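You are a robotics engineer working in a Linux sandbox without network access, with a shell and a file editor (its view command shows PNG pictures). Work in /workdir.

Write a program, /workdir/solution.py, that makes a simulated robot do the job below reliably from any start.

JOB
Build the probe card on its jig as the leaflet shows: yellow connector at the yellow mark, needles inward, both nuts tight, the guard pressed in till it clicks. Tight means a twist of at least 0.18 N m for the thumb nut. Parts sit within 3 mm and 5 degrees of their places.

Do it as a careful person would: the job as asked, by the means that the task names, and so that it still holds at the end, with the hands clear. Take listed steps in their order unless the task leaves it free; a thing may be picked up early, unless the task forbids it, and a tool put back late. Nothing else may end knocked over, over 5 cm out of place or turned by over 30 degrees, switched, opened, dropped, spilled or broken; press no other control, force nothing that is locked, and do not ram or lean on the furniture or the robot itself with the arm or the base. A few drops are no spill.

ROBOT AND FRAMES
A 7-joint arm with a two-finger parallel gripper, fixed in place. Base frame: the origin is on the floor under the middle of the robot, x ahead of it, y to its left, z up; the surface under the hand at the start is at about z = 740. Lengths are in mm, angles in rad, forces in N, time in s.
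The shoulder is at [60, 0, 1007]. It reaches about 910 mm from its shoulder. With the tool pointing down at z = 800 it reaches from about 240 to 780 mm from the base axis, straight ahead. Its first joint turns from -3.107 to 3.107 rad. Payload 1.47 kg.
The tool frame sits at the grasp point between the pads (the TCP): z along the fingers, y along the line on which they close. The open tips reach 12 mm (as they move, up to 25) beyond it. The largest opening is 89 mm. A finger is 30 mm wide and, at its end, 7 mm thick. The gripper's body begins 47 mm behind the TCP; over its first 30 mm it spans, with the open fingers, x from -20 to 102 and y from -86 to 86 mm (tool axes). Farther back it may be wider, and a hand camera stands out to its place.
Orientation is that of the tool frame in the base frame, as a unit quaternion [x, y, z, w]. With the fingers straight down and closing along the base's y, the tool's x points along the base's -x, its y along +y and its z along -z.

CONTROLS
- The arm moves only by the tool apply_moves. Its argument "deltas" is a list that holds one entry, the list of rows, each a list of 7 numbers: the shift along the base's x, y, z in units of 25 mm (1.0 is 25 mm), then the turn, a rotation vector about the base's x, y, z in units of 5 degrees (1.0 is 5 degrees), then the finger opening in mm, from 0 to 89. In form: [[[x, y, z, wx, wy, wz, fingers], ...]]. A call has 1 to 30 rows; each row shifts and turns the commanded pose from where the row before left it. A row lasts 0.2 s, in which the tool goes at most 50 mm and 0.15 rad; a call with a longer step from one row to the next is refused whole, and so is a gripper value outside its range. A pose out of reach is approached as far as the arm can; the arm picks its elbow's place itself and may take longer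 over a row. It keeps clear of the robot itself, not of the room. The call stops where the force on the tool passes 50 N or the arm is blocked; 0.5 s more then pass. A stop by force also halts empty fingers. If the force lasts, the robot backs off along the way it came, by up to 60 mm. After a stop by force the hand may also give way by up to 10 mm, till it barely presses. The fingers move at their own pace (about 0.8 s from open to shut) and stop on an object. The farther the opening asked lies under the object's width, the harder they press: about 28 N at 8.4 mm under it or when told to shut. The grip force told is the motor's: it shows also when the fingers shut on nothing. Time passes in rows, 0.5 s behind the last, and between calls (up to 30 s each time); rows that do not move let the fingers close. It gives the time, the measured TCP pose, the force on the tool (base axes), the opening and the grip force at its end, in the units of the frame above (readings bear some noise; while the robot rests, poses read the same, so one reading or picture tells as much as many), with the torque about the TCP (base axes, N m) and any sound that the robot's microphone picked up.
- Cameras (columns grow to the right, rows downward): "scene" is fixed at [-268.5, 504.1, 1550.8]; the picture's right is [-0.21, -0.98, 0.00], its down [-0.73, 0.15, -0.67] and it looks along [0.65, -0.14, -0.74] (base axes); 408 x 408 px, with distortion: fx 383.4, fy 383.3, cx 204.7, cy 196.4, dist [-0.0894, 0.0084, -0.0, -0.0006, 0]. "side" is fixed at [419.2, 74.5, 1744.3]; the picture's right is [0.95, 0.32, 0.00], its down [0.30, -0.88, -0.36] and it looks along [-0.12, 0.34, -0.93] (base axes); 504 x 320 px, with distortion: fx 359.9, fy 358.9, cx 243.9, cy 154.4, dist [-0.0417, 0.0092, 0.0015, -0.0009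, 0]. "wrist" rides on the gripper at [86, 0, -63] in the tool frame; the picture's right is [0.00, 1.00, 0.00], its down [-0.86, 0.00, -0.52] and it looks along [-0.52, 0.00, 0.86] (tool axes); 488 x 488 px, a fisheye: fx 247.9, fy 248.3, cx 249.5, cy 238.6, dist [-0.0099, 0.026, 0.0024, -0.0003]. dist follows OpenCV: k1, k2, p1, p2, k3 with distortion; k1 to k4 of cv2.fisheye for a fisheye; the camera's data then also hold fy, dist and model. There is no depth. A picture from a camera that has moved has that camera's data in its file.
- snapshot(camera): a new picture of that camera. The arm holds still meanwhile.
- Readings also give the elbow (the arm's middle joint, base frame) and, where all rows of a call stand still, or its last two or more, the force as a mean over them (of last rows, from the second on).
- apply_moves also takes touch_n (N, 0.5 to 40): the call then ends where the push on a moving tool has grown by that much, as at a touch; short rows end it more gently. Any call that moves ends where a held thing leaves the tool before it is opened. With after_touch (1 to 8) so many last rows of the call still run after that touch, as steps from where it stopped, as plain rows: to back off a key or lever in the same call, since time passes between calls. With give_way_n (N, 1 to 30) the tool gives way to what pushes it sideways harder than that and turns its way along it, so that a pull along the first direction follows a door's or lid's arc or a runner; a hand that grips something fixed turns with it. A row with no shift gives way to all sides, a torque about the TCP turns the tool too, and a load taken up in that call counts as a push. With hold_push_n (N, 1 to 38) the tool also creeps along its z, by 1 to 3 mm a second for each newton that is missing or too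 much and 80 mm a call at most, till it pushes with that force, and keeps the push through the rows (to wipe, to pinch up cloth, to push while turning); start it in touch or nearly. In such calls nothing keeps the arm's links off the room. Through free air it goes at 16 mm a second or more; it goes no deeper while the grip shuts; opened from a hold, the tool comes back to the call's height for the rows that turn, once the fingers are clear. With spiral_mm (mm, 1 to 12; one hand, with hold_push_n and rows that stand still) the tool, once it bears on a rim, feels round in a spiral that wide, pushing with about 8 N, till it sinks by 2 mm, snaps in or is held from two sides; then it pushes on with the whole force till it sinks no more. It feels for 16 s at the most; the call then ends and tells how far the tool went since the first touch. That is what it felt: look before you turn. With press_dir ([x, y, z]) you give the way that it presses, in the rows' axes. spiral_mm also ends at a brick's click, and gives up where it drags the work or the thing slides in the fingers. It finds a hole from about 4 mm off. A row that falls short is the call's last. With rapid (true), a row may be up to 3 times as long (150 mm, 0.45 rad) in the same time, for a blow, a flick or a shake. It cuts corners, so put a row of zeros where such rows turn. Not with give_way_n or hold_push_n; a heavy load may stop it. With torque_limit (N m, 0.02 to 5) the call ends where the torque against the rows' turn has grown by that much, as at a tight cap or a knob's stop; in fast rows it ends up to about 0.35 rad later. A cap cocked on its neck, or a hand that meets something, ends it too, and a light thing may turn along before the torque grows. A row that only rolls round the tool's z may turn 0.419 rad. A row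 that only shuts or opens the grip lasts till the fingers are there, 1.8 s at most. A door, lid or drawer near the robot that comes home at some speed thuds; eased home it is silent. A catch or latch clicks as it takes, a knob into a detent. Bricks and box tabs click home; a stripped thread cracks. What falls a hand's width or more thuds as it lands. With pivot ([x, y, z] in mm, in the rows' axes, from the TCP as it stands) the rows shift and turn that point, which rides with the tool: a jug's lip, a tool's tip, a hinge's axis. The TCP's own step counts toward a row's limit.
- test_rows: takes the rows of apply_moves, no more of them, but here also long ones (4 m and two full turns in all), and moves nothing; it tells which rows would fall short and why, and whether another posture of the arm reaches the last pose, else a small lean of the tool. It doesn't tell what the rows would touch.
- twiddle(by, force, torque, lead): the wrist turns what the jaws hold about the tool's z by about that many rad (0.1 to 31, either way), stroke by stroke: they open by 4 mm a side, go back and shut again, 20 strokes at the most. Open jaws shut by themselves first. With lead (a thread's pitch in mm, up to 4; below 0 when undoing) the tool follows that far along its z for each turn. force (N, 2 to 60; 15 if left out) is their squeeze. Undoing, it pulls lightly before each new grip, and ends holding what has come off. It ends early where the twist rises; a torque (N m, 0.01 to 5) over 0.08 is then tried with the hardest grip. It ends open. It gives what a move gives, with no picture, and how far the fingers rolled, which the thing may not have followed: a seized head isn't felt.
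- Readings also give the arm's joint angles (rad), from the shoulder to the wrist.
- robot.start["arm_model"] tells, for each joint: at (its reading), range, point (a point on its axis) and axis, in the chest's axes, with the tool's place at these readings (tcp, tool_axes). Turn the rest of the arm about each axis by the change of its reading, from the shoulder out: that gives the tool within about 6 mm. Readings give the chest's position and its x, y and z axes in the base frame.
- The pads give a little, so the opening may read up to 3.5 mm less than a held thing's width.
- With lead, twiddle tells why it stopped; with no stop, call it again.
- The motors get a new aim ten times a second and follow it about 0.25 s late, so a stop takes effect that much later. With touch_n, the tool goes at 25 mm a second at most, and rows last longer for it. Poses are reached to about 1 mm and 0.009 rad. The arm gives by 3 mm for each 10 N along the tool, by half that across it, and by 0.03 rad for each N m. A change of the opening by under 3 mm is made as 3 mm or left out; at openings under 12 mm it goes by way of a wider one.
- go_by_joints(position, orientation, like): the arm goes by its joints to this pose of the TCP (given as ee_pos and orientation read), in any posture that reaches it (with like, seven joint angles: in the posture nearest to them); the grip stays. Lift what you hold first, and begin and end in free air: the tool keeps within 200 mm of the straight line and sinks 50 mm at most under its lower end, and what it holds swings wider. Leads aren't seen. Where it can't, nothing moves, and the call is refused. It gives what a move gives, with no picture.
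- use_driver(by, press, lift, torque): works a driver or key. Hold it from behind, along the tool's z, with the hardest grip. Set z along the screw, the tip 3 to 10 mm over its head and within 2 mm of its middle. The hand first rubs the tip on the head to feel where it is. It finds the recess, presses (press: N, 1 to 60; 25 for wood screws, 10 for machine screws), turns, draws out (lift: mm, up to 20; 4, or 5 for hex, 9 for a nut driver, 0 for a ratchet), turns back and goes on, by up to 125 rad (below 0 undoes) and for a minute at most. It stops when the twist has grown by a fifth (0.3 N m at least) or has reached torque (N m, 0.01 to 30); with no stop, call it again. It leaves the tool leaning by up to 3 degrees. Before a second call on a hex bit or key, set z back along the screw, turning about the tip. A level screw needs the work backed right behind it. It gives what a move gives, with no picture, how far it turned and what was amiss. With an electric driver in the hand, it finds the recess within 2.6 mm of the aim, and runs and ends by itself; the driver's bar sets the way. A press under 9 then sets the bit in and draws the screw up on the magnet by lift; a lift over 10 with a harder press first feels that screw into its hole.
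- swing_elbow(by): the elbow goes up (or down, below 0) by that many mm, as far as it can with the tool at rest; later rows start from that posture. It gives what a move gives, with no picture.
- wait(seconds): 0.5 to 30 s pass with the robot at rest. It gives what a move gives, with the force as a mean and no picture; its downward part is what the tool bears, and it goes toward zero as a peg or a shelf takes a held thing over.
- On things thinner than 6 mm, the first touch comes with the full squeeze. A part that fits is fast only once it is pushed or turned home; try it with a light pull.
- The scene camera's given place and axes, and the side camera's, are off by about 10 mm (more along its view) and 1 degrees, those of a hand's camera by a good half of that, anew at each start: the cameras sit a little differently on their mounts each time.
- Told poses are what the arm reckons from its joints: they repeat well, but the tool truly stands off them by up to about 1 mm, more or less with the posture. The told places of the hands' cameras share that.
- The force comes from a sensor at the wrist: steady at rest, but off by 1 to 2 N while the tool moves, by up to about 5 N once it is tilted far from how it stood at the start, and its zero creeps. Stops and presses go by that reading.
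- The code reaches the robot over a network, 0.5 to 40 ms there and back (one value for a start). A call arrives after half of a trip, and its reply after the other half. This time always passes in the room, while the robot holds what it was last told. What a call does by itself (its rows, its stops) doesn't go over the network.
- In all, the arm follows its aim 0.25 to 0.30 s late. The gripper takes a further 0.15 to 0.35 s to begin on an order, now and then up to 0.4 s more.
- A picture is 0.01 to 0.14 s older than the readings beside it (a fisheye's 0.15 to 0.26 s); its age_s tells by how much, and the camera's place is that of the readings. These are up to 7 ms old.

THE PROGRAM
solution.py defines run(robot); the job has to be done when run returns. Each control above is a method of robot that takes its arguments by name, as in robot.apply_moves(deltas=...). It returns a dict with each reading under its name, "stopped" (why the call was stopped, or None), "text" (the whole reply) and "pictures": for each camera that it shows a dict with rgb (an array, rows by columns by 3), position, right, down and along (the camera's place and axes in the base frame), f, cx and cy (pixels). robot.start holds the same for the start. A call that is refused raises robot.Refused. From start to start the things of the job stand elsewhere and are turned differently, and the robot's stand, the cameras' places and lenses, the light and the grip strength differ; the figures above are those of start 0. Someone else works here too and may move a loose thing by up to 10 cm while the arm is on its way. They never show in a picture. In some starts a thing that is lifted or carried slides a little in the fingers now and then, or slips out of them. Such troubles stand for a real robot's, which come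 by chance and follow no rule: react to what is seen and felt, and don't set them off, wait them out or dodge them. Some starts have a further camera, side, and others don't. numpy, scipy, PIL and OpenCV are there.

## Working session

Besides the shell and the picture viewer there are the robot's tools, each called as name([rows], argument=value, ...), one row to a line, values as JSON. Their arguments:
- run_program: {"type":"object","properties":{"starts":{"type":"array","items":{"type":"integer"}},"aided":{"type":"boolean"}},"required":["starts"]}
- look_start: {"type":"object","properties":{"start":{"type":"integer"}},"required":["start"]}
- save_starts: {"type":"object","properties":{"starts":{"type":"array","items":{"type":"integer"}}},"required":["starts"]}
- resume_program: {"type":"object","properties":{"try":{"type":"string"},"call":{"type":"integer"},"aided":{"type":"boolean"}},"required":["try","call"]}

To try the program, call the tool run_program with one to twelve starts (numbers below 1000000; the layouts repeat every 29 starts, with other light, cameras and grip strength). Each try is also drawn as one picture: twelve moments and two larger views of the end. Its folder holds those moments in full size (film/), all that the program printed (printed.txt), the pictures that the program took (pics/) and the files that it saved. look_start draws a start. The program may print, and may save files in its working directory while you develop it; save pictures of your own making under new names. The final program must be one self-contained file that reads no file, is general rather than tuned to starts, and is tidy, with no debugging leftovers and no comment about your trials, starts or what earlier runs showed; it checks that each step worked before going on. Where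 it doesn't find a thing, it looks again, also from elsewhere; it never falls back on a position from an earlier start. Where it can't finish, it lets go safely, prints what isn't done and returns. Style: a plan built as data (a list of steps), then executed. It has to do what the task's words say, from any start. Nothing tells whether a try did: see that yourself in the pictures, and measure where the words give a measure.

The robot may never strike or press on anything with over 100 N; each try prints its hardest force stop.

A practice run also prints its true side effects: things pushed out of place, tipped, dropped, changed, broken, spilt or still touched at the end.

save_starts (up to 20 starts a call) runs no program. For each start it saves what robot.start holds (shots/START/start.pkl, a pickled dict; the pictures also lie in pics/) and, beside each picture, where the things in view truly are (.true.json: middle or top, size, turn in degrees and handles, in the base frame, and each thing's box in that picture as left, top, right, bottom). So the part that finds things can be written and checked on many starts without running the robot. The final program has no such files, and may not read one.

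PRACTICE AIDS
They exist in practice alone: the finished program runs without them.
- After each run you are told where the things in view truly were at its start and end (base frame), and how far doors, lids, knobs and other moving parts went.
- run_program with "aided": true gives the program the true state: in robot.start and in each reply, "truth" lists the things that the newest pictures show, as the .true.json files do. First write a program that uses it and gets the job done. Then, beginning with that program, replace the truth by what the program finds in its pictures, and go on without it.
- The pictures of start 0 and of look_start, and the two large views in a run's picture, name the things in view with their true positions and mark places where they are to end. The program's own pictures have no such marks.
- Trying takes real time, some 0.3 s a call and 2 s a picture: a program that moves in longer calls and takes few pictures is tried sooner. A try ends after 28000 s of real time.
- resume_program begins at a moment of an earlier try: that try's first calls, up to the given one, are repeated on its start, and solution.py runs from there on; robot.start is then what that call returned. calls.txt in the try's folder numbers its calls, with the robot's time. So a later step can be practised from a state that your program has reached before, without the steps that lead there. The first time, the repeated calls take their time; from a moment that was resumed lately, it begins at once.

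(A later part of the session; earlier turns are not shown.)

```bash
cd /workdir && cat src/a_shapes.py src/c_arm.py
```

```text
"""Builds the probe card on its jig: board, eight probes, clamp ring, two thumb nuts, guard.

Each part is modelled as a few coloured solids and is located by fitting the model's edges to
pictures of the hand camera, which is first calibrated on the jig.
Lengths are in mm, angles in degrees, forces in N; a pose is a 4 x 4 matrix.
"""
from contextlib import suppress
from dataclasses import dataclass
from functools import cached_property, lru_cache
from itertools import product, starmap

import cv2
import numpy as np
from numpy.linalg import inv, norm
from scipy.ndimage import gaussian_filter, gaussian_filter1d, maximum_filter
from scipy.spatial.transform import Rotation

TABLE = 740.0


class Setback(Exception):
    """An attempt at a step has gone wrong."""


# ---------------------------------------------------------------- poses

def pose(x=0.0, y=0.0, z=0.0, yaw=0.0, pitch=0.0, roll=0.0):
    frame = np.eye(4)
    frame[:3, :3] = Rotation.from_euler("ZYX", [yaw, pitch, roll], degrees=True).as_matrix()
    frame[:3, 3] = x, y, z
    return frame


def nudge(change):
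    """The pose given by a shift and a rotation vector."""
    frame = np.eye(4)
    frame[:3, :3] = cv2.Rodrigues(np.radians(change[3:6]))[0]
    frame[:3, 3] = change[:3]
    return frame


def moved(frame, change):
    """The pose after a shift and a turn about its origin, both given in base axes."""
    return pose(*frame[:3, 3]) @ nudge(change) @ pose(*-frame[:3, 3]) @ frame


def difference(start, end):
    """The shift and the rotation vector, in base axes, that lead from one pose to another."""
    turn = Rotation.from_matrix(end[:3, :3] @ start[:3, :3].T).as_rotvec(degrees=True)
    return np.r_[end[:3, 3] - start[:3, 3], turn]


def apply(frame, points):
    return np.asarray(points, float) @ frame[:3, :3].T + frame[:3, 3]


def raised(frame, height):
    return pose(z=height) @ frame


def bearing(vector):
    return np.degrees(np.arctan2(vector[1], vector[0]))


def wrap(angle):
    return (angle + 180) % 360 - 180


def tilt(frame):
    return np.degrees(np.arccos(np.clip(frame[2, 2], -1, 1)))


def apart(first, second):
    """The distance of two poses, seen from above."""
    return norm(first[:2, 3] - second[:2, 3])


# ---------------------------------------------------------------- models of the parts

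def tone(red, green, blue):
    """A colour as damped brightness, redness and yellowness, so that shading matters little."""
    return np.stack([(red + green + blue) / 6, red - green, (red + green) / 2 - blue], axis=-1)


MAT, GREY, SHADE = tone(58, 58, 64), tone(112, 111, 110), tone(66, 66, 70)
WHITE, BLACK, GREEN = tone(195, 195, 198), tone(25, 27, 28), tone(45, 95, 62)
RED, BLUE, ORANGE = tone(175, 48, 48), tone(35, 70, 160), tone(215, 110, 55)
YELLOW, BRASS, DULL_BRASS = tone(200, 175, 60), tone(170, 140, 60), tone(62, 56, 46)
DULL_BLUE, UNKNOWN = tone(24, 42, 90), np.full(3, np.nan)


@dataclass(eq=False)
class Solid:
    """A box, or a cylinder if it has a radius, with an optional bore along its z axis."""
    colour: np.ndarray
    frame: np.ndarray
    bounds: np.ndarray
    radius: float = 0.0
    bore: float = 0.0

    def depth(self, origin, rays):
        """How far along each ray, given in the solid's frame, it is met (inf if not at all)."""
        def within(radius):
            square = rays[:, 0] ** 2 + rays[:, 1] ** 2
            middle = -(rays[:, :2] @ origin[:2]) / square
            half = middle ** 2 + (radius ** 2 - origin[:2] @ origin[:2]) / square
            half = np.sign(half) * np.sqrt(np.abs(half))
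            return middle - half, middle + half

        rays = rays + 1e-9
        low, high = (self.bounds[:, 0] - origin) / rays, (self.bounds[:, 1] - origin) / rays
        enter, leave = np.minimum(low, high).max(1), np.maximum(low, high).min(1)
        if self.radius:
            near, far = within(self.radius)
            enter, leave = np.maximum(enter, near), np.minimum(leave, far)
        if self.bore:
            near, far = within(self.bore)
            enter = np.where((near < enter) & (enter < far), far, enter)
        return np.where((0 < enter) & (enter < leave), enter, np.inf)

    def distance(self, points):
        """How far the points, given in the solid's frame, lie outside its bounds (below 0 inside)."""
        return np.maximum(self.bounds[:, 0] - points, points - self.bounds[:, 1]).max(axis=1)

    def edges(self, spacing):
        """Points along the edges, each paired with a point slightly farther along its edge."""
        (x0, x1), (y0, y1), (z0, z1) = self.bounds
        corners = [] if self.radius else [(x0, y0), (x1, y0), (x1, y1), (x0, y1)]
        lines = [((*corner, z0), (*corner, z1)) for corner in corners]
        pairs = []
        for z in (z0, z1) if z1 - z0 > 0.5 else (z1,):
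            lines += [((*corners[i - 1], z), (*corners[i], z)) for i in range(len(corners))]
            for radius in filter(None, (self.radius, self.bore)):
                count = max(8, int(2 * np.pi * radius / spacing))
                angle = np.arange(count)[:, None] * 2 * np.pi / count + [0, 0.01]
                pairs.append(np.dstack([radius * np.cos(angle), radius * np.sin(angle), 0 * angle + z]))
        for start, end in np.array(lines):
            count = int(norm(end - start) / spacing)
            share = (np.arange(count)[:, None, None] + [[1.0], [1.01]]) / (count + 1)
            pairs.append(start + share * (end - start))
        return apply(self.frame, np.concatenate(pairs))


def block(colour, x, y, z, at=pose(), bore=0.0):
    return Solid(colour, at, np.array([x, y, z], float), bore=bore)


def disc(colour, radius, z, at=pose(), bore=0.0):
    return Solid(colour, at, np.array([(-radius, radius), (-radius, radius), z], float), radius, bore)


@dataclass(eq=False)
class Kind:
    """A sort of part. Its origin lies in the middle of its underside."""
    name: str
    solids: list
    colour: np.ndarray = None   # of the patch by which it is first noticed
    patch: float = 0.0          # that patch's radius
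    period: int = 360           # the turn after which it looks the same; 0 if it is round
    spacing: float = 2.0        # of the points along its edges

    @cached_property
    def edges(self):
        return np.concatenate([solid.edges(self.spacing) for solid in self.solids])

    @cached_property
    def radius(self):
        return norm(self.edges[:, 0, :2], axis=1).max()

    @cached_property
    def height(self):
        return self.edges[:, 0, 2].max()

    @property
    def large(self):
        return self.radius > 60

    @cached_property
    def middle(self):
        return np.array([0, 0, self.edges[:, 0, 2].mean()])

    def alike(self, frame, step=1):
        """The poses in which it looks as it does in this one."""
        return [frame @ pose(yaw=turn) for turn in range(0, 360, self.period or step)]

    def turned_like(self, frame, other):
        return max(self.alike(frame), key=lambda turned: turned[:3, 0] @ other[:3, 0])


@dataclass(eq=False)
class Thing:
    kind: Kind
    pose: np.ndarray
    support: float = 0.0        # the share of its visible edges that the last fit confirmed

    @property
    def points(self):
        return apply(self.pose, self.kind.edges[:, 0])

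    @property
    def middle(self):
        return apply(self.pose, self.kind.middle)

    @property
    def elevation(self):
        """The height of its lowest point over the table."""
        return self.points[:, 2].min() - TABLE


STUDS = [pose(yaw=yaw) @ pose(x=80) for yaw in (0, 180)]
POCKETS = [pose(yaw=22.5 + 45 * k) @ pose(x=43, z=3) for k in range(8)]
RED_POCKETS, WHITE_POCKETS = POCKETS[0::2], POCKETS[1::2]

JIG = Kind("jig", [
    block(SHADE, (-99.8, 99.8), (-72.9, 86.7), (0, 13.3)),
    block(GREY, (-99.8, 99.8), (-72.9, 86.7), (13.3, 13.7)),
    block(WHITE, (-10, 10), (-10, 10), (13.7, 16)),
    block(YELLOW, (-30.2, 30.2), (82, 86.6), (13.7, 14)),
    *[disc(UNKNOWN, 3.5, (14, 52.3), at) for at in STUDS],
], WHITE, patch=10, spacing=4)

BOARD = Kind("board", [
    block(GREEN, (-92, 92), (-66, 80), (0, 3), bore=17.65),
    block(YELLOW, (-28, 28), (66, 78), (3, 19)),
    *[disc(DULL_BRASS, 7.25, (3, 20.6), at, bore=3.63) for at in STUDS],
    *[disc(BRASS, 7.25, (20.6, 21), at, bore=3.63) for at in STUDS],
    *[disc(RED, 4.45, (0, 0.1), at @ pose(x=22.7)) for at in RED_POCKETS],
    *[disc(WHITE, 4.45, (0, 0.1), at @ pose(x=22.7)) for at in WHITE_POCKETS],
    *[block(BLACK, x, y, (0, 5), at @ pose(yaw=yaw)) for at in POCKETS for yaw in (0, 180)
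      for x, y in (((-17.6, 17.6), (5.6, 7.6)), ((15.6, 17.6), (-7.6, 7.6)))],
], GREEN, patch=70, spacing=5)

RED_PROBE, WHITE_PROBE = (Kind(name, [
    block(colour, (-15, 15), (-5, 5), (0, 18)),
    disc(BRASS, 1.8, (18, 18.1), pose(x=9)),
    block(BRASS, (-21.4, 0), (-0.6, 0.6), (-0.6, 0.6), pose(x=-15, z=12.7, pitch=-20.8)),
], colour, patch=10) for name, colour in (("red probe", RED), ("white probe", WHITE)))

RING = Kind("clamp ring", [
    *[disc(colour, 52, z, bore=32) for colour, z in ((DULL_BLUE, (0, 8.4)), (BLUE, (8.4, 8.8)))],
    *[block(colour, (-30, 11), (-11, 11), z, at, bore=3.6) for at in STUDS
      for colour, z in ((DULL_BLUE, (0, 7.8)), (BLUE, (7.8, 8.2)))],
], BLUE, patch=55, period=180, spacing=3)

NUT = Kind("thumb nut", [
    disc(BRASS, 6.2, (-0.05, 0), bore=3.3),
    disc(DULL_BRASS, 6.5, (0, 6), bore=3.1),
    disc(BRASS, 12.5, (5.95, 6), bore=6.7),
    disc(DULL_BRASS, 12.8, (6, 14.4), bore=3.1),
    disc(BRASS, 12.8, (14.4, 14.8), bore=3.1),
], BRASS, patch=13, period=0)

GUARD = Kind("guard", [
    disc(ORANGE, 31.5, (0, 8)),
    disc(ORANGE, 37, (8.5, 11.5)),
    disc(ORANGE, 8.2, (11.5, 26)),
], ORANGE, patch=37, period=0, spacing=3)

LEAFLET = Kind("leaflet", [
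    block(tone(150, 150, 150), (-215, 215), (low, low + 65), (-0.4, 0), pose(roll=55)) for low in range(0, 325, 65)
], patch=150, spacing=6)


def finger_length(opening):
    """How far the finger tips reach beyond the TCP."""
    return np.interp(opening, (35, 70, 89), (25, 21, 14))


@lru_cache
def hand(opening):
    """The gripper in the tool frame: finger tips, fingers, finger links and body."""
    gap, tip = opening / 2, finger_length(opening)
    finger = (((-15.5, 15.5), (gap, gap + 7.5), (tip - 12, tip)),
              ((-15.5, 15.5), (gap, gap + 16), (tip - 32, tip - 12)),
              ((-19, 19), (gap, gap + 30), (-47, tip - 32)))
    return Kind("hand", [
        *[block(UNKNOWN, *bounds, pose(yaw=yaw)) for bounds in finger for yaw in (0, 180)],
        block(UNKNOWN, (-20, 54), (-86, 86), (-77, -47)),
    ])


CAMERA_HOUSING = block(UNKNOWN, (-45, 110), (-86, 86), (-130, -47))


# ---------------------------------------------------------------- the arm

SHOULDER = np.array([60.0, 0.0, 1007.0])
FULL_STRETCH = 646.0        # of the arm, from the shoulder to the wrist
TRAVEL = TABLE + 95         # the TCP's height on the way
SIDEWAYS = 85               # the twist at which the tool can lean steeply without flipping the wrist
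FELL_SHORT = "it fell short"


def tool(x, y, z, heading, pitch=0.0):
    """A pose with the fingers down and the camera looking along `heading`."""
    return pose(x, y, z, heading, 180 - pitch)


def azimuth(frame):
    return bearing(frame[:3, 3] - SHOULDER)


def lean(frame):
    """The change that tilts an upright tool to the direction of this one."""
    axis = np.cross((0, 0, -1), frame[:3, 2])
    return np.r_[0, 0, 0, np.degrees(axis) / np.sinc(np.arcsin(min(1, norm(axis))) / np.pi)]


def twist(frame):
    """About the angle of the last joint that a tool pose needs."""
    return wrap(azimuth(frame) - bearing((nudge(-lean(frame)) @ frame)[:, 0]))


def twisted(place, angle, leaning=np.zeros(6)):
    """The tool pose at `place` with this twist and lean."""
    return pose(*place) @ nudge(leaning) @ tool(0, 0, 0, bearing(place - SHOULDER) - angle - 180)


def stretch(frame):
    """How far the arm has to reach for a tool pose."""
    wrist = apply(inv(frame), SHOULDER) + (0, 0, 247)
    return np.hypot(wrist[2], norm(wrist[:2]) - 76)


def at_least(frame, height):
    return raised(frame, max(0.0, height - frame[2, 3]))


def route(start, goal, step):
    """Tool poses a row apart from start to goal, turning the way that keeps the last joint within its range."""
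    ends = [np.r_[frame[:3, 3], twist(frame), lean(frame)] for frame in (start, goal)]
    count = 1
    while True:
        frames = [twisted(way[:3], way[3], way[4:]) for way in np.linspace(*ends, count + 1)]
        steps = np.array([difference(*pair) for pair in zip(frames, frames[1:])])
        excess = max(norm(steps[:, :3], axis=1).max() / step, norm(steps[:, 3:], axis=1).max() / min(8, step / 3))
        if excess <= 1:
            return frames
        count = int(np.ceil(count * excess))


class Arm:
    """Turns goals for the tool into rows, and keeps the latest readings."""

    def __init__(self, robot):
        self.robot = robot
        self.mount = np.eye(4)      # where the hand camera truly sits, relative to its told place
        self.opening = robot.start["width"]
        self.heard = ""
        self.note(robot.start)

    def note(self, reply, aim=None):
        """Takes in a reply; `aim` is the commanded pose if that is known."""
        self.reply = reply
        self.heard += str(reply.get("heard") or "")
        self.pose = pose(*reply["ee_pos"])
        self.pose[:3, :3] = Rotation.from_quat(reply["orientation"]).as_matrix()
        self.aim = self.pose if aim is None else aim
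        return reply

    def move(self, *goals, step=30.0, opening=None, rest=0, **options):
        """Goes through the goals. Returns why the move stopped early, or None."""
        self.opening = self.opening if opening is None else opening
        steps = []
        for goal in goals:
            frames = route(self.aim, goal, step)
            steps += [difference(*pair) for pair in zip(frames, frames[1:])]
            self.aim = goal
        rows = [[*change[:3] / 25, *change[3:] / 5, self.opening] for change in steps + [np.zeros(6)] * rest]
        for first in range(0, len(rows), 30):
            deltas = [np.array(rows[first:first + 30], float).tolist()]
            self.note(self.robot.apply_moves(deltas=deltas, **options), self.aim)
            if self.reply["stopped"]:
                self.aim = self.pose
                if "left the tool" in self.reply["stopped"]:
                    raise Setback("the part has slipped out of the fingers")
                return self.reply["stopped"]
        gap = difference(self.aim, self.pose)
        if options or norm(gap[:3]) > 3:
            self.aim = self.pose
        else:
            self.aim = pose(*0.4 * gap[:3]) @ self.aim @ nudge(np.r_[0, 0, 0, 0.3 * gap[3:] @ self.aim[:3, :3]])
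        return FELL_SHORT if norm(gap[:3]) > 6 and not options else None

    def follow(self, *goals, **options):
        """Goes through the goals and comes to rest at the last."""
        stopped = self.move(*goals, rest=3, **options)
        if stopped == FELL_SHORT:
            stopped = self.move(goals[-1], rest=3, **options)
        if stopped:
            raise Setback(f"the arm was stopped on its way ({stopped})")

    def travel(self, goal, **options):
        """Rises, crosses over and comes down to the goal."""
        corners = [at_least(frame, TRAVEL) for frame in (self.aim, goal) if frame[2, 3] < TRAVEL - 2]
        self.follow(*corners, goal, **options)

    def unfold(self, goal):
        """Goes by the joints to a goal in free air, with the elbow on top."""
        joints = np.radians([azimuth(goal), 0, 0, 105, 0, 70, twist(goal)])
        orientation = Rotation.from_matrix(goal[:3, :3]).as_quat()
        self.note(self.robot.go_by_joints(position=goal[:3, 3].tolist(), orientation=orientation.tolist(),
                                          like=joints.tolist()))

    def untangle(self):
        """Brings a wrist that has flipped back to its usual posture, high up and near the base."""
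        joints = self.reply["joint angles"]
        if abs(joints[4]) > 1.1 or joints[5] < 0.1:
            goal = twisted(SHOULDER + apply(pose(yaw=azimuth(self.pose)), (420, 0, 0)), 0)
            self.move(at_least(self.aim, TABLE + 150), pose(*goal[:3, 3] - self.aim[:3, 3]) @ self.aim)
            self.unfold(goal)

    def grip(self, opening):
        """Moves the fingers and returns the width at which they stop."""
        self.move(opening=opening, rest=2)
        return self.reply["width"]

    @property
    def holding(self):
        return self.reply["width"] > 3 and self.reply["finger_force"] > 5

    def look(self):
        picture = self.robot.snapshot(camera="wrist")["pictures"]["wrist"]
        return View(picture, self.mount, [Thing(hand(self.reply["width"]), self.pose)])
```

```bash
cd /workdir && cat src/b_vision.py src/z_debug.py build.py
```

```text
# ---------------------------------------------------------------- seeing

# How far a fit may be expected to shift, raise, tilt and turn a thing.
IN_PLACE = (0.7, 0.3, 0.15, 0.3)
ROUGHLY = (1.5, 0.2, 0.1, 1)
ON_TABLE = (20, 0.2, 0.1, 10)
NEAR_TABLE = (20, 10, 2, 10)
ANY_WAY = (20, 10, 15, 15)
CONFIRMED = 0.6     # the support from which a thing counts as seen


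def cast(origin, rays, things):
    """How far along each ray the models are met, and the colour that they show there."""
    nearest, colours = np.full(len(rays), np.inf), np.tile(MAT, (len(rays), 1))
    for thing in things:
        off_line = norm(np.cross(rays, thing.pose[:3, 3] - origin), axis=1) / norm(rays, axis=1)
        close = np.flatnonzero(off_line < thing.kind.radius + abs(thing.kind.height))
        for solid in thing.kind.solids if close.size else ():
            to_solid = inv(thing.pose @ solid.frame)
            depth = solid.depth(apply(to_solid, origin), rays[close] @ to_solid[:3, :3].T)
            nearer = depth < nearest[close]
            nearest[close[nearer]], colours[close[nearer]] = depth[nearer], solid.colour
    return nearest, colours


def hidden(place, origin, things):
    """Whether the line of sight from `origin` through `place` meets one of the things."""
    return cast(origin, (place - origin)[None], things)[0][0] < np.inf


def surface(place, things, extent=0):
    """Points on what lies topmost within `extent` of the place, be it the table or one of the things."""
    origin, across = np.r_[place[:2], TABLE + 1e5], range(-extent, extent + 1, 2)
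    rays = np.array([(x, y, -1e5) for x in across for y in across])
    return origin + rays * np.minimum(1, cast(origin, rays, things)[0])[:, None]


def likeness(colours, kind):
    """How much each colour is like the kind's, from 0 to 1."""
    weights = (1, 1, 1) if kind.colour is WHITE else (0, 1, 1)
    wanted, seen = (kind.colour - MAT) * weights, (colours - MAT) * weights
    share = seen @ wanted / (wanted @ wanted)
    return np.clip(share - 1.5 * norm(seen - share[..., None] * wanted, axis=-1) / norm(wanted), 0, 1)


def sample(image, pixels):
    """The image's colours at an array (rows, columns, 2) of pixel positions."""
    return cv2.remap(image, pixels.astype(np.float32), None, cv2.INTER_CUBIC)


class View:
    """One picture of the hand camera."""

    def __init__(self, picture, mount, cover=()):
        self.picture, self.cover = picture, list(cover)
        self.told = np.eye(4)
        self.told[:3] = np.column_stack([picture[key] for key in ("right", "down", "along", "position")])
        self.pose = self.told @ mount
        self.image = tone(*np.moveaxis(picture["rgb"].astype(np.float32), 2, 0))
        self.centre = np.array([picture["cx"], picture["cy"]])

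    def project(self, points, camera=None):
        local = apply(inv(self.pose if camera is None else camera), points)
        off_axis = np.hypot(local[..., 0], local[..., 1]) + 1e-9
        angle = np.arctan2(off_axis, local[..., 2])
        bent = angle * np.polyval([*self.picture["dist"][::-1], 1], angle ** 2)
        focal = self.picture["f"], self.picture["fy"]
        return local[..., :2] * (bent / off_axis)[..., None] * focal + self.centre

    def shows(self, pixels):
        inside = np.all((pixels > 3) & (pixels < np.array(self.image.shape[1::-1]) - 4), axis=-1)
        return inside & (norm(pixels - self.centre, axis=-1) < 1.05 * self.picture["f"])

    def outline(self, thing, others, every=1):
        """The thing's visible colour edges: model points, pixels, normals and steps of colour."""
        edges = thing.kind.edges[::every]
        origin = self.pose[:3, 3]
        here, onward = np.moveaxis(apply(thing.pose, edges), 1, 0)
        rays = here - origin
        across = np.cross(rays, onward - here)
        across *= 0.1 / (norm(across, axis=1, keepdims=True) + 1e-9)
        _, sides = cast(origin, np.r_[rays + across, rays - across], [thing, *others, *self.cover])
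        steps = sides[:len(rays)] - sides[len(rays):]
        pixels = self.project(here)
        normals = (self.project(onward) - pixels) @ [[0, 1], [-1, 0]]
        normals *= np.sign(np.sum(normals * (self.project(here + across) - pixels), axis=1))[:, None]
        normals /= norm(normals, axis=1, keepdims=True) + 1e-12
        keep = (norm(steps, axis=1) > 18) & self.shows(pixels)
        return edges[keep, 0], pixels[keep], normals[keep], steps[keep]

    def measure(self, thing, others, reach):
        """Looks for each edge within `reach` pixels of where the model puts it."""
        points, pixels, normals, steps = self.outline(thing, others)
        if not len(points):
            return points, pixels, normals, steps, np.zeros(0, bool)
        offsets = np.arange(-reach - 2, reach + 2.1, 0.25)
        lines = pixels[:, None] + normals[:, None] * offsets[:, None]
        along = (normals @ [[0, 1], [-1, 0]])[:, None]
        colours = np.mean([sample(self.image, lines + k * along) for k in (-1, 0, 1)], axis=0)
        profile = np.einsum("nsc,nc->ns", colours, steps / np.sum(steps ** 2, axis=1, keepdims=True))
        slope = 4 * gaussian_filter1d(profile, 2.5, axis=1, order=1)[:, 7:-7]
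        best = 1 + (slope * (1 - 0.5 * (offsets[7:-7] / reach) ** 2))[:, 1:-1].argmax(axis=1)
        for _ in range(3):
            around = np.take_along_axis(slope, best[:, None] + [-1, 0, 1], axis=1)
            best = np.clip(best + around.argmax(axis=1) - 1, 1, slope.shape[1] - 2)
        before, peak, after = np.take_along_axis(slope, best[:, None] + [-1, 0, 1], axis=1).T
        found = (peak > 0.06) & (peak >= before) & (peak >= after)
        offset = offsets[best + 7] + (before - after) / np.minimum(before - 2 * peak + after, -1e-6) / 8
        return points, pixels + normals * offset[:, None], normals, steps, found

    @cached_property
    def from_above(self):
        """The picture laid onto the table in 2.5 mm cells: the cells' places and colours."""
        x, y = np.meshgrid(*(self.pose[axis, 3] + np.arange(-500, 500, 2.5) for axis in (0, 1)))
        places = np.dstack([x, y, np.full_like(x, TABLE)])
        pixels = self.project(places)
        return places, np.where(self.shows(pixels)[..., None], sample(self.image, pixels), MAT)

    def patches(self, kind, count):
        """The likeliest places of the kind's patch of colour."""
        places, colours = self.from_above
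        size = kind.patch / 2.5
        alike = cv2.GaussianBlur(likeness(colours, kind), (0, 0), 0.6 * size)
        around = [np.roll(alike, np.round(2.5 * size * np.array([np.cos(a), np.sin(a)])).astype(int), (0, 1))
                  for a in np.arange(12) * np.pi / 6]
        heat = alike - np.sort(around, axis=0)[-3]
        peaks = (heat == maximum_filter(heat, int(2 * size))) & (heat > 0.02)
        places = places[peaks][np.argsort(-heat[peaks])[:count]]
        height = min(0.7 * kind.height, 15)
        return places + (self.pose[:3, 3] - places) * height / (self.pose[2, 3] - TABLE)


def solve(misfit, change, slack, tolerance):
    """Robust least squares over `change`, each entry of which is held near 0 by its slack."""
    stiffness = np.asarray(slack, float) ** -2
    for _ in range(5):
        error = misfit(change)
        slopes = np.array([misfit(change + step) - error for step in np.eye(len(change)) * 1e-3]) * 1e3
        weighted = slopes / (1 + (error / tolerance) ** 2)
        change = change - np.linalg.solve(weighted @ slopes.T + np.diag(stiffness),
                                          weighted @ error + stiffness * change)
    return change


def fit(views, thing, others, slack, reaches=(4, 2.5, 1.5)):
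    """The thing, moved to where its edges match those in the pictures."""
    fitted = Thing(thing.kind, thing.pose)
    change = np.zeros(7)    # the last entry is how far bright areas bleed over their edges
    for reach in reaches:
        measured = [view.measure(fitted, others, reach) for view in views]
        _, pixels, normals, steps, found = map(np.concatenate, zip(*measured))
        if found.sum() < 8:
            return Thing(thing.kind, thing.pose)

        def misfit(trial):
            frame = moved(thing.pose, trial)
            gaps = np.concatenate([view.project(apply(frame, edges[0])) for view, edges in zip(views, measured)])
            return (np.sum((gaps - pixels) * normals, axis=1) - trial[6] * np.sign(steps[:, 0]))[found]

        change = solve(misfit, change, (*np.repeat(slack, (2, 1, 2, 1)), 0.3), reach / 3)
        fitted.pose = moved(thing.pose, change)
    weights = np.minimum(1, norm(steps, axis=1) / 60)
    fitted.support = weights[found] @ (np.abs(misfit(change)) < 0.9) / (weights.sum() + 3)
    return fitted


def backed(views, thing, others, count):
    """The thing with the mean support that it has in the best `count` of the views."""
    supports = sorted(fit([view], thing, others, ROUGHLY, (2.5, 1.5)).support for view in views)
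    return Thing(thing.kind, thing.pose, np.mean(supports[-count:]))


def search(view, kind, base, others, slack=ON_TABLE, turns=None):
    """The best match of the kind near the pose `base`, turned about the vertical in any way."""
    step = max(kind.patch / 12, kind.radius / 30, 2.0)
    shifts = np.array([(x, y, 0) for x in range(-5, 6) for y in range(-5, 6)]) * step
    blur = max(1.0, 0.7 * step * view.picture["f"] / norm(base[:3, 3] - view.pose[:3, 3]))
    image = cv2.GaussianBlur(view.image, (0, 0), blur)
    if turns is None:
        period = kind.period if abs(base[2, 2]) > 0.995 else 360
        turns = np.arange(0, period or 1, np.clip(np.degrees(2.5 * step / kind.radius), 4, 12))
    axis = apply(base, kind.middle)
    scores, trials = [], []
    for turn in turns:
        thing = Thing(kind, pose(*axis, turn) @ pose(*-axis) @ base)
        points, _, normals, steps = view.outline(thing, (), 1 + len(kind.edges) // 500)
        if len(points) < 8:
            continue
        pixels = view.project(apply(thing.pose, points) + shifts[:, None])
        rise = sample(image, pixels + 1.5 * blur * normals) - sample(image, pixels - 1.5 * blur * normals)
        match = np.tanh(3 * np.sum(rise * steps, axis=2) / np.sum(steps ** 2, axis=1)).mean(axis=1)
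        scores.append(match.max())
        trials.append(Thing(kind, pose(*shifts[match.argmax()]) @ thing.pose))
    scores = np.array(scores)
    peaks = np.flatnonzero((scores >= np.roll(scores, 1)) & (scores >= np.roll(scores, -1)) & (scores > 0.15))
    fits = [fit([view], trials[i], others, slack, (2 + 2 * blur, 2 + blur, 2.5, 1.5))
            for i in peaks[np.argsort(-scores[peaks])[:3]]]
    return max(fits, key=lambda thing: thing.support, default=Thing(kind, base))


def strays(views, kind, others, near, extent):
    """The places round `near`, likeliest first, where the views show more of the kind's colour than the models."""
    cell = max(extent / 100, kind.patch / 12, 2.0)
    across = np.arange(-extent, extent, cell)
    places = np.stack(np.meshgrid(near[0] + across, near[1] + across, TABLE + np.arange(2, 60, 4)), axis=-1)
    rows, votes = places.reshape(len(across), -1, 3), []
    for view in views:
        origin, pixels = view.pose[:3, 3], view.project(rows)
        alike = likeness(sample(view.image, pixels), kind) * view.shows(pixels)
        lit = alike > 0.1
        alike[lit] -= 2 * np.nan_to_num(likeness(cast(origin, rows[lit] - origin, others)[1], kind), nan=1)
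        votes.append(np.clip(alike * lit, 0, 0.7).reshape(places.shape[:-1]))
    votes = np.sum(votes, axis=0) - np.max(votes, axis=0)
    size = np.array([kind.patch / cell, kind.patch / cell, 1])
    heat = gaussian_filter(votes, 0.6 * size) - 2 * gaussian_filter(votes, 2.5 * size)
    heat /= 1 + (norm(places[..., :2] - near[:2], axis=-1) / 150) ** 2
    peaks = (heat == maximum_filter(heat, (*2 * size[:2].astype(int), 30))) & (heat > 0.02)
    found = []
    for place in places[peaks][np.argsort(-heat[peaks])[:3]]:
        for _ in range(3):
            close = votes * (norm(places - place, axis=-1) < 1.8 * kind.patch)
            place = places[close >= 0.6 * close.max()].mean(axis=0)
        found.append(place)
    return found




# ======== development hooks
import pickle, time, functools
np.set_printoptions(precision=2, suppress=True, linewidth=200)
import builtins
_LOGF=open('log.txt','w',buffering=1)
def print(*a):
    builtins.print(*a,file=_LOGF)
    if str(a[0])[:1].isalpha(): builtins.print(NCALL[0],str(a[0])[:90])
def show(T): return np.r_[T[:3,3],Rotation.from_matrix(T[:3,:3]).as_euler('ZYX',degrees=True)]
KINDS={k.name:k for k in (JIG,LEAFLET,*HOLDS)}
LOG=[]; QUIET=[0]; NPIC=[0]; NCALL=[0]
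class Spy:
    def __init__(s,r): s.r=r; s.start=r.start; s.Refused=getattr(r,'Refused',Exception); s.truth=r.start.get('truth')
    def __getattr__(s,n):
        def call(**kw):
            out=getattr(s.r,n)(**kw); NCALL[0]+=1
            if n=='snapshot': s.truth=TRUTH[NCALL[0]]=out.get('truth'); NPIC[0]+=1; return out
            o={k:v for k,v in kw.items() if k not in('deltas','position','orientation','like')}
            extra={k:v for k,v in out.items() if k not in('stopped','text','time','ee_pos','orientation','force','ft_torque','width','finger_force','joint angles','elbow','chest position','chest axes','truth','pictures','mean force',"joints allow a turn about the tool's z of") and not k.startswith('stopped in')}
            print(f"  #{NCALL[0]} {n[:5]}{len(kw['deltas'][0]) if 'deltas' in kw else ''} {o or ''} p{out['ee_pos']} w{out['width']} F{out['force']} q3,7 {out['joint angles'][2]},{out['joint angles'][6]},e{out['elbow'][2]:.0f}",(out['stopped'] or '')[:90],extra or '')
            return out
        return call
TRUTH={}
def versus(t):
    T=TRUTH.get(NCALL[0])
    if not T: return ''
    T=T['things'] if isinstance(T,dict) else T
    key={'board':'board','jig':'jig','clamp ring':'ring','thumb nut':'nut','guard':'guard'}.get(t.kind.name,'probe')
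    mid=apply(t.pose,{'board':(0,7,10.5),'clamp ring':(0,0,4.4),'thumb nut':(0,0,7.5),'guard':(0,0,13),'jig':(0,7,26)}.get(t.kind.name,(-11.5,0,9)))
    c=[x for x in T if key in x['name']]
    if not c: return 'no truth'
    x=min(c,key=lambda x:norm(np.array(x['centre'])-mid))
    return f"TRUE {(np.array(x['centre'])-mid)@t.pose[:3,:3]} "+str({k:v for k,v in x.items() if k not in('centre','box','name','size')})[:100]
def _wrap(name):
    f=globals()[name]
    def g(view,a,*r,**k):
        QUIET[0]+=1
        try: out=f(view,a,*r,**k)
        finally: QUIET[0]-=1
        if not QUIET[0]:
            if name=='fit': view=view[0]
            before=a.pose if name=='fit' else r[0]
            print(f'    {name} pic{view.n} {out.kind.name} sup {out.support:.2f} at {show(out.pose)} d {show(inv(before)@out.pose)}',versus(out))
            others=r[0] if name=='fit' else r[1]
            LOG.append(dict(n=view.n,how=name,kind=out.kind.name,before=before,after=out.pose,support=out.support,cam=view.pose,tool=view.cover[0].pose,width=view.width,others=[(o.kind.name,o.pose) for o in others]))
        return out
    globals()[name]=g
_wrap('fit'); _wrap('search')
_backed=backed
def backed(*a):
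    QUIET[0]+=1
    try: return _backed(*a)
    finally: QUIET[0]-=1
_strays=strays
def strays(views,kind,others,near,extent):
    t=time.time(); o=_strays(views,kind,others,near,extent); print(f'  strays {kind.name} near {near} {time.time()-t:.1f}s',*o)
    LOG.append(dict(n=-1,how='strays',views=[(v.n,v.pose,v.cover[0].pose,v.width) for v in views],kind=kind.name,near=near,extent=extent,others=[(o.kind.name,o.pose) for o in others])); return o
_init=View.__init__
PICS={}
def _vinit(s,picture,mount,cover=()):
    _init(s,picture,mount,cover); s.n=NCALL[0]; s.width=2*cover[0].kind.solids[0].bounds[1,0] if cover else 0; PICS[s.n]={k:v for k,v in picture.items() if k!='rgb'}; PICS[s.n]['jpg']=cv2.imencode('.png',picture['rgb'])[1]
View.__init__=_vinit
def _quiet(name,after):
    f=getattr(Job,name)
    def g(s,*a,**k):
        QUIET[0]+=1; t=time.time()
        try: out=f(s,*a,**k)
        finally: QUIET[0]-=1
        print(f'  {name} {time.time()-t:.1f}s',after(s,out)); return out
    setattr(Job,name,g)
_quiet('examine',lambda s,o:(o.kind.name,round(o.support,2),show(o.pose),'tilt',round(tilt(o.pose)),'elev',round(o.elevation,1),versus(o)))
_quiet('find_jig',lambda s,o:show(s.fixed[0].pose))
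_quiet('find_leaflet',lambda s,o:(s.fixed[-1].kind.name,round(s.fixed[-1].support,2),show(inv(s.fixed[0].pose)@s.fixed[-1].pose)))
_quiet('take_stock',lambda s,o:''.join(f'\n      {t.kind.name} {t.support:.2f} {show(t.pose)[:4]}' for t in s.loose))
_grasp=Job.grasp
def _g(s,thing,goal,width):
    print('  grasp',thing.kind.name,show(inv(thing.pose)@goal),'twist',round(twist(goal))); return _grasp(s,thing,goal,width)
Job.grasp=_g
_cal=Job.calibrate
def _c(s):
    print('  rough jig',show(s.fixed[0].pose)); QUIET[0]-=1
    try: o=_cal(s)
    finally: QUIET[0]+=1
    print('  mount',show(s.arm.mount),'jig',show(s.fixed[0].pose)); return o
Job.calibrate=_c
STATES={}
_do=Job.do
def _d(s,step):
    print(f'== {step.title} after call {NCALL[0]} t={s.arm.reply["time"]}')
    STATES[NCALL[0]]=dict(step=PLAN.index(step),mount=s.arm.mount,aim=s.arm.aim,opening=s.arm.opening,fixed=[(t.kind.name,t.pose,t.support) for t in s.fixed],loose=[(t.kind.name,t.pose,t.support) for t in s.loose],unseen=[(t.kind.name,t.pose,t.support) for t in s.unseen],spots=s.spots)
    return _do(s,step)
Job.do=_d
_run=run
RESUME=None
def run(robot):
    t=time.time()
    if RESUME:
        st=pickle.loads(RESUME); NCALL[0]=st['call']
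        def prep(s):
            s.arm.mount=st['mount']; s.arm.aim=st['aim'] if apart(st['aim'],s.arm.pose)<3 else s.arm.pose; s.arm.opening=st['opening']; s.spots=st['spots']; s.unseen=[Thing(KINDS[n],p,u) for n,p,u in st.get('unseen',[])]
            s.fixed=[Thing(KINDS[n],p,u) for n,p,u in st['fixed']]; s.loose=[Thing(KINDS[n],p,u) for n,p,u in st['loose']]
        Job.prepare=prep; Job.first=st['step']
        _dd=Job.do
        Job.do=lambda s,step: None if PLAN.index(step)<st['step'] else _dd(s,step)
    try: _run(Spy(robot))
    except SystemExit: print('exit')
    finally:
        pickle.dump(dict(log=LOG,pics=PICS,states=STATES,truth=TRUTH),open('dbg.pkl','wb')); print(f'END calls {NCALL[0]} pics {NPIC[0]} real {time.time()-t:.0f}s')
# build.py [clean | RUN CALL] [extra.py]   (state of the last step begun at or before CALL)
import glob,sys,pickle
a=sys.argv[1:]; extra=[x for x in a if x.endswith('.py')]; a=[x for x in a if x not in extra]
s=''.join(open(f).read() for f in sorted(glob.glob('/workdir/src/[a-y]_*.py')))
if a!=['clean']:
    s+=''.join('\n'+open(x).read() for x in extra)+open('/workdir/src/z_debug.py').read()
    if a:
        d=pickle.load(open((glob.glob(f'/workdir/runs/{a[0]}/dbg.pkl')+glob.glob(f'/workdir/runs/{a[0]}*/dbg.pkl'))[0],'rb'))['states']; st=dict(d[max(k for k in d if k<=int(a[1]))],call=int(a[1]))
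        if 'spots' not in st:
            L=[p[:3,3] for _,p,_ in d[min(d)]['loose']]; st['spots']=[(p+q)/2 for i,p in enumerate(L) for q in L[i:]]
        s=s.replace('RESUME=None','RESUME='+repr(pickle.dumps(st)))
open('/workdir/solution.py','w').write(s)
```

```bash
cd /workdir && sed -n 276,308p src/d_job.py; cat tmp/chaos.py tmp/nonut.py; cat tmp/l2.py; cat tmp/o5.py; cat ed.py ctx.py seg.py; ls runs
```

```text
                cost += self.strain(start @ grip, points, hold.width + SPARE)
                options += [(cost + self.strain(turned @ grip, points, hold.width + SPARE), grip, inv(seat) @ turned)
                            for turned in thing.kind.alike(seat, 30) if cost < np.inf]
        return min(options, key=lambda option: option[0], default=(np.inf, None, None))

    def grasp(self, thing, goal, width, leeway=2.5):
        """Comes down over the thing, to within the leeway of the goal, and shuts the fingers on it."""
        arm = self.arm
        self.misses.append(goal)
        arm.move(raised(goal, 22))
        if arm.move(goal, step=5, touch_n=5) and arm.pose[2, 3] > goal[2, 3] + leeway:
            raise Setback(f"the fingers met something over the {thing.kind.name}")
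        found = arm.grip(0)
        self.part, self.held, self.taken_at = thing, Thing(thing.kind, inv(arm.pose) @ thing.pose), arm.pose
        if abs(found - width) > 3.5:
            self.let_go(width)
            raise Setback(f"the fingers closed to {found:.0f} mm on the {thing.kind.name}")
        self.misses.pop()

    def take(self, thing, seat, steepest=13):
        """Takes the loose thing, after a close look, in a way that suits the seat. Returns the turn of the seat."""
        kind, width = thing.kind, HOLDS[thing.kind].width
        transfer(thing, self.loose, self.unseen)
        for _ in range(3):
            cost, grip, turn = self.choose_grip(thing, thing.pose, seat, steepest)
            if cost == np.inf:
                raise Setback(f"the {kind.name} cannot be reached")
            self.arm.travel(at_least(raised(thing.pose @ grip, 35), TRAVEL - 10), opening=width + SPARE)
            seen = search(self.arm.look(), kind, thing.pose, self.fixed)
            if seen.support < CONFIRMED:
                raise Setback(f"the {kind.name} is not where it was seen")
            before, thing.pose = thing.pose, kind.turned_like(seen.pose, thing.pose)
            change = difference(before, thing.pose)
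_DONE=set(); _RNG=[]
_P={BOARD:.5,RING:.6,NUT:.6,GUARD:.7,RED_PROBE:.25,WHITE_PROBE:.3}
_ins=Job.insert
def _insert(s,step,turn):
    if not _RNG: _RNG.append(np.random.default_rng(int(abs(s.arm.mount[:3,3].sum())*1e4)))
    rng=_RNG[0]
    if step not in _DONE:
        _DONE.add(step)
        if rng.random()<_P[step.kind]:
            def follow(*goals,**o):
                del s.arm.follow
                k=int(rng.integers(2,len(goals)-2))
                s.arm.move(*goals[:k],step=18)
                s.arm.move(*goals[k:k+3],step=18,opening=s.arm.reply['width']+9,rest=1)
                s.arm.move(at_least(s.arm.aim,TRAVEL)); s.arm.grip(0)
                raise Setback(f'CHAOS {k}/{len(goals)}')
            s.arm.follow=follow
    return _ins(s,step,turn)
Job.insert=_insert
Job.tighten=Job.let_go
for _s in PLAN:
    if _s.kind is NUT: _s.seat=_s.seat@pose(z=6.1); _s.entry-=6.1; _s.stop=0
from off import *
L=pickle.load(open('tmp/layouts.pkl','rb'))
for s in sorted(L):
    j=fakejob(L[s]); out=f'{s:2d} jig r{norm(j.fixed[0].pose[:2,3]-SHOULDER[:2]):.0f} '
    for step in PLAN:
        seat=j.seat_of(step)
        c,g,t,th=min([(*j.choose_grip(th,th.pose,seat),th) for th in j.loose if th.kind is step.kind],key=lambda p:p[0])
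        pitch=180-tilt(g)
        if step.kind in(BOARD,RING): out+=f' {step.kind.name[:5]} r{norm(th.pose[:2,3]-SHOULDER[:2]):.0f} c{c:.1f} p{pitch:.0f} st{stretch(th.pose@g):.0f},{stretch(seat@t@g):.0f} tw{twist(th.pose@g):.0f},{twist(seat@t@g):.0f}|'
        elif c>1.5: out+=f' {step.title} c{c:.1f} p{pitch:.0f}|'
        j.loose.remove(th); j.fixed.append(Thing(th.kind,seat@t))
    print(out)
from off import *
L=pickle.load(open('tmp/layouts.pkl','rb'))
class Stop(Exception): pass
def plan(j,th):
    out={}
    class A:
        def travel(s,*a,**k): out['open']=k['opening']
    j.arm=A(); j.misses=[]
    def grasp(thing,goal,width,leeway):
        j.held=Thing(thing.kind,inv(goal)@thing.pose); out['g']=goal; out['w']=width
    def sd(f):
        part=f@j.held.pose; g=out['g']
        print(f"   take pitch {np.degrees(np.arcsin(-g[2,0])):.0f} roll {np.degrees(np.arcsin(g[2,1])):.0f} tw {twist(g):.0f} open {out['open']} strain {j.strain(g,j.obstacles(th),out['open'],out['w']-6):.1f} core in tips {apply(inv(g@pose(z=finger_length(out['w'])))@th.pose,np.mean(HOLDS[th.kind].core,0)).round(1)} | leave pitch {np.degrees(np.arcsin(-f[2,0])):.0f} tw {twist(f):.0f} at {f[:3,3].round()} part z {part[:3,2].round(2)} x_z {part[2,0]:.2f} {time.time()-t:.1f}s")
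    j.grasp=grasp; j.set_down=sd; t=time.time()
    if j.lies_ready(th): print('   ready')
    else: j.turn_over(th)
def job(st):
    j=fakejob(st); P=[t.middle for t in j.loose]; j.spots=st.get('spots') or [(p+q)/2 for i,p in enumerate(P) for q in P[i:]]; return j
if __name__=='__main__':
  for run,call,kind,p in (('026_start1',260,RED_PROBE,[507.52,381.98,767.38,-149.12,0.72,-89.19]),('026_start2',159,WHITE_PROBE,[506.31,281.52,745.08,146.96,0.38,88.3]),('026_start3',116,WHITE_PROBE,[504.96,368.43,761.78,111.28,0.31,70.34]),('026_start4',148,WHITE_PROBE,[549.51,351.65,764.62,-32.93,12.18,-81.04]),('026_start5',329,WHITE_PROBE,[309.1,308.08,745.1,-81.76,0.4,-89.71]),('026_start5',581,NUT,[440.5,426.3,780.5,0,171,0]),('026_start2',116,WHITE_PROBE,[503.62,438.86,761.45,110.78,-8.74,-8.42])):
    d=loadrun(run); j=job(d['states'][max(k for k in d['states'] if k<=call)]); print(run,call); plan(j,Thing(kind,pose(*p)))
  j=job(L[0]); j.loose=j.loose[:2]
  for kind in (RED_PROBE,NUT,GUARD):
    for r in HOLDS[kind].rests[1:]:
      for yaw in (0,130):
        th=Thing(kind,pose(300,330,760,yaw)@r.pose); th.pose=raised(th.pose,-th.elevation); print(kind.name,show(r.pose)[3:],yaw,end=''); plan(j,th)
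def sub(f,old,new):
    f='/workdir/src/'+f; s=open(f).read(); assert s.count(old)==1,(s.count(old),old); open(f,'w').write(s.replace(old,new))
def between(f,a,b,new):
    f='/workdir/src/'+f; s=open(f).read(); assert s.count(a)==1,(s.count(a),a); i=s.index(a); j=s.index(b,i+1) if b else len(s); open(f,'w').write(s[:i]+new+s[j:])
# ctx.py RUNDIRPREFIX before after : context round each setback
import sys,glob,re
for f in sorted(glob.glob(f'/workdir/runs/{sys.argv[1]}*/log.txt')):
    L=open(f).read().split('\n'); b,a=int(sys.argv[2]),int(sys.argv[3]); keep=set()
    for i,l in enumerate(L):
        if re.match(r'[a-zA-Z]',l) and not l.startswith('END') and (len(sys.argv)<5 or re.search(sys.argv[4],l)): keep|=set(range(max(0,i-b),min(len(L),i+a+1)))
    print('#####',f)
    for i in sorted(keep):
        if i-1 not in keep: print('...')
        print(re.sub(r' q3,7 \S+','',L[i]).replace('stopped in row','STOP').replace("'foot_top_z'",'z')[:215])
# seg.py RUNDIRPREFIX from to
import sys,glob,re
f=glob.glob(f'/workdir/runs/{sys.argv[1]}/log.txt')[0]; n=0
for l in open(f):
    m=re.match(r'\s+#(\d+)',l)
    if m: n=int(m[1])
    if int(sys.argv[2])<=n<=int(sys.argv[3]) and not l.startswith('      ') and 'choose_grip' not in l:
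        l=re.sub(r' q3,7 \S+','',l.rstrip()) if len(sys.argv)<5 else l.rstrip()
        l=re.sub(r'stopped in row (\d+): (.{12}).*?(\{|$)',r'STOP\1 \2\3',l).replace("'foot_top_z'",'z').replace("'",'').replace('apply','a')
        print(re.sub(r' +',' ',l)[:190])
002_start1
004_start0
005_start0
006_start0
007_start0
008_start0
009_start0
010_start0
011_start0
012_start0
013_start0
014_start0
015_start0
016_start1
016_start2
016_start3
017_start10
017_start11
017_start12
017_start13
017_start14
017_start15
017_start4
017_start5
017_start6
017_start7
017_start8
017_start9
018_start12
019_start7
020_start7
021_start4
022_start4
023_start16
023_start17
023_start18
023_start19
023_start20
023_start21
023_start22
023_start23
023_start24
023_start25
023_start27
023_start28
024_start16
025_start14
025_start16
025_start17
025_start22
025_start26
025_start8
026_start0
026_start1
026_start2
026_start3
026_start4
026_start5
```

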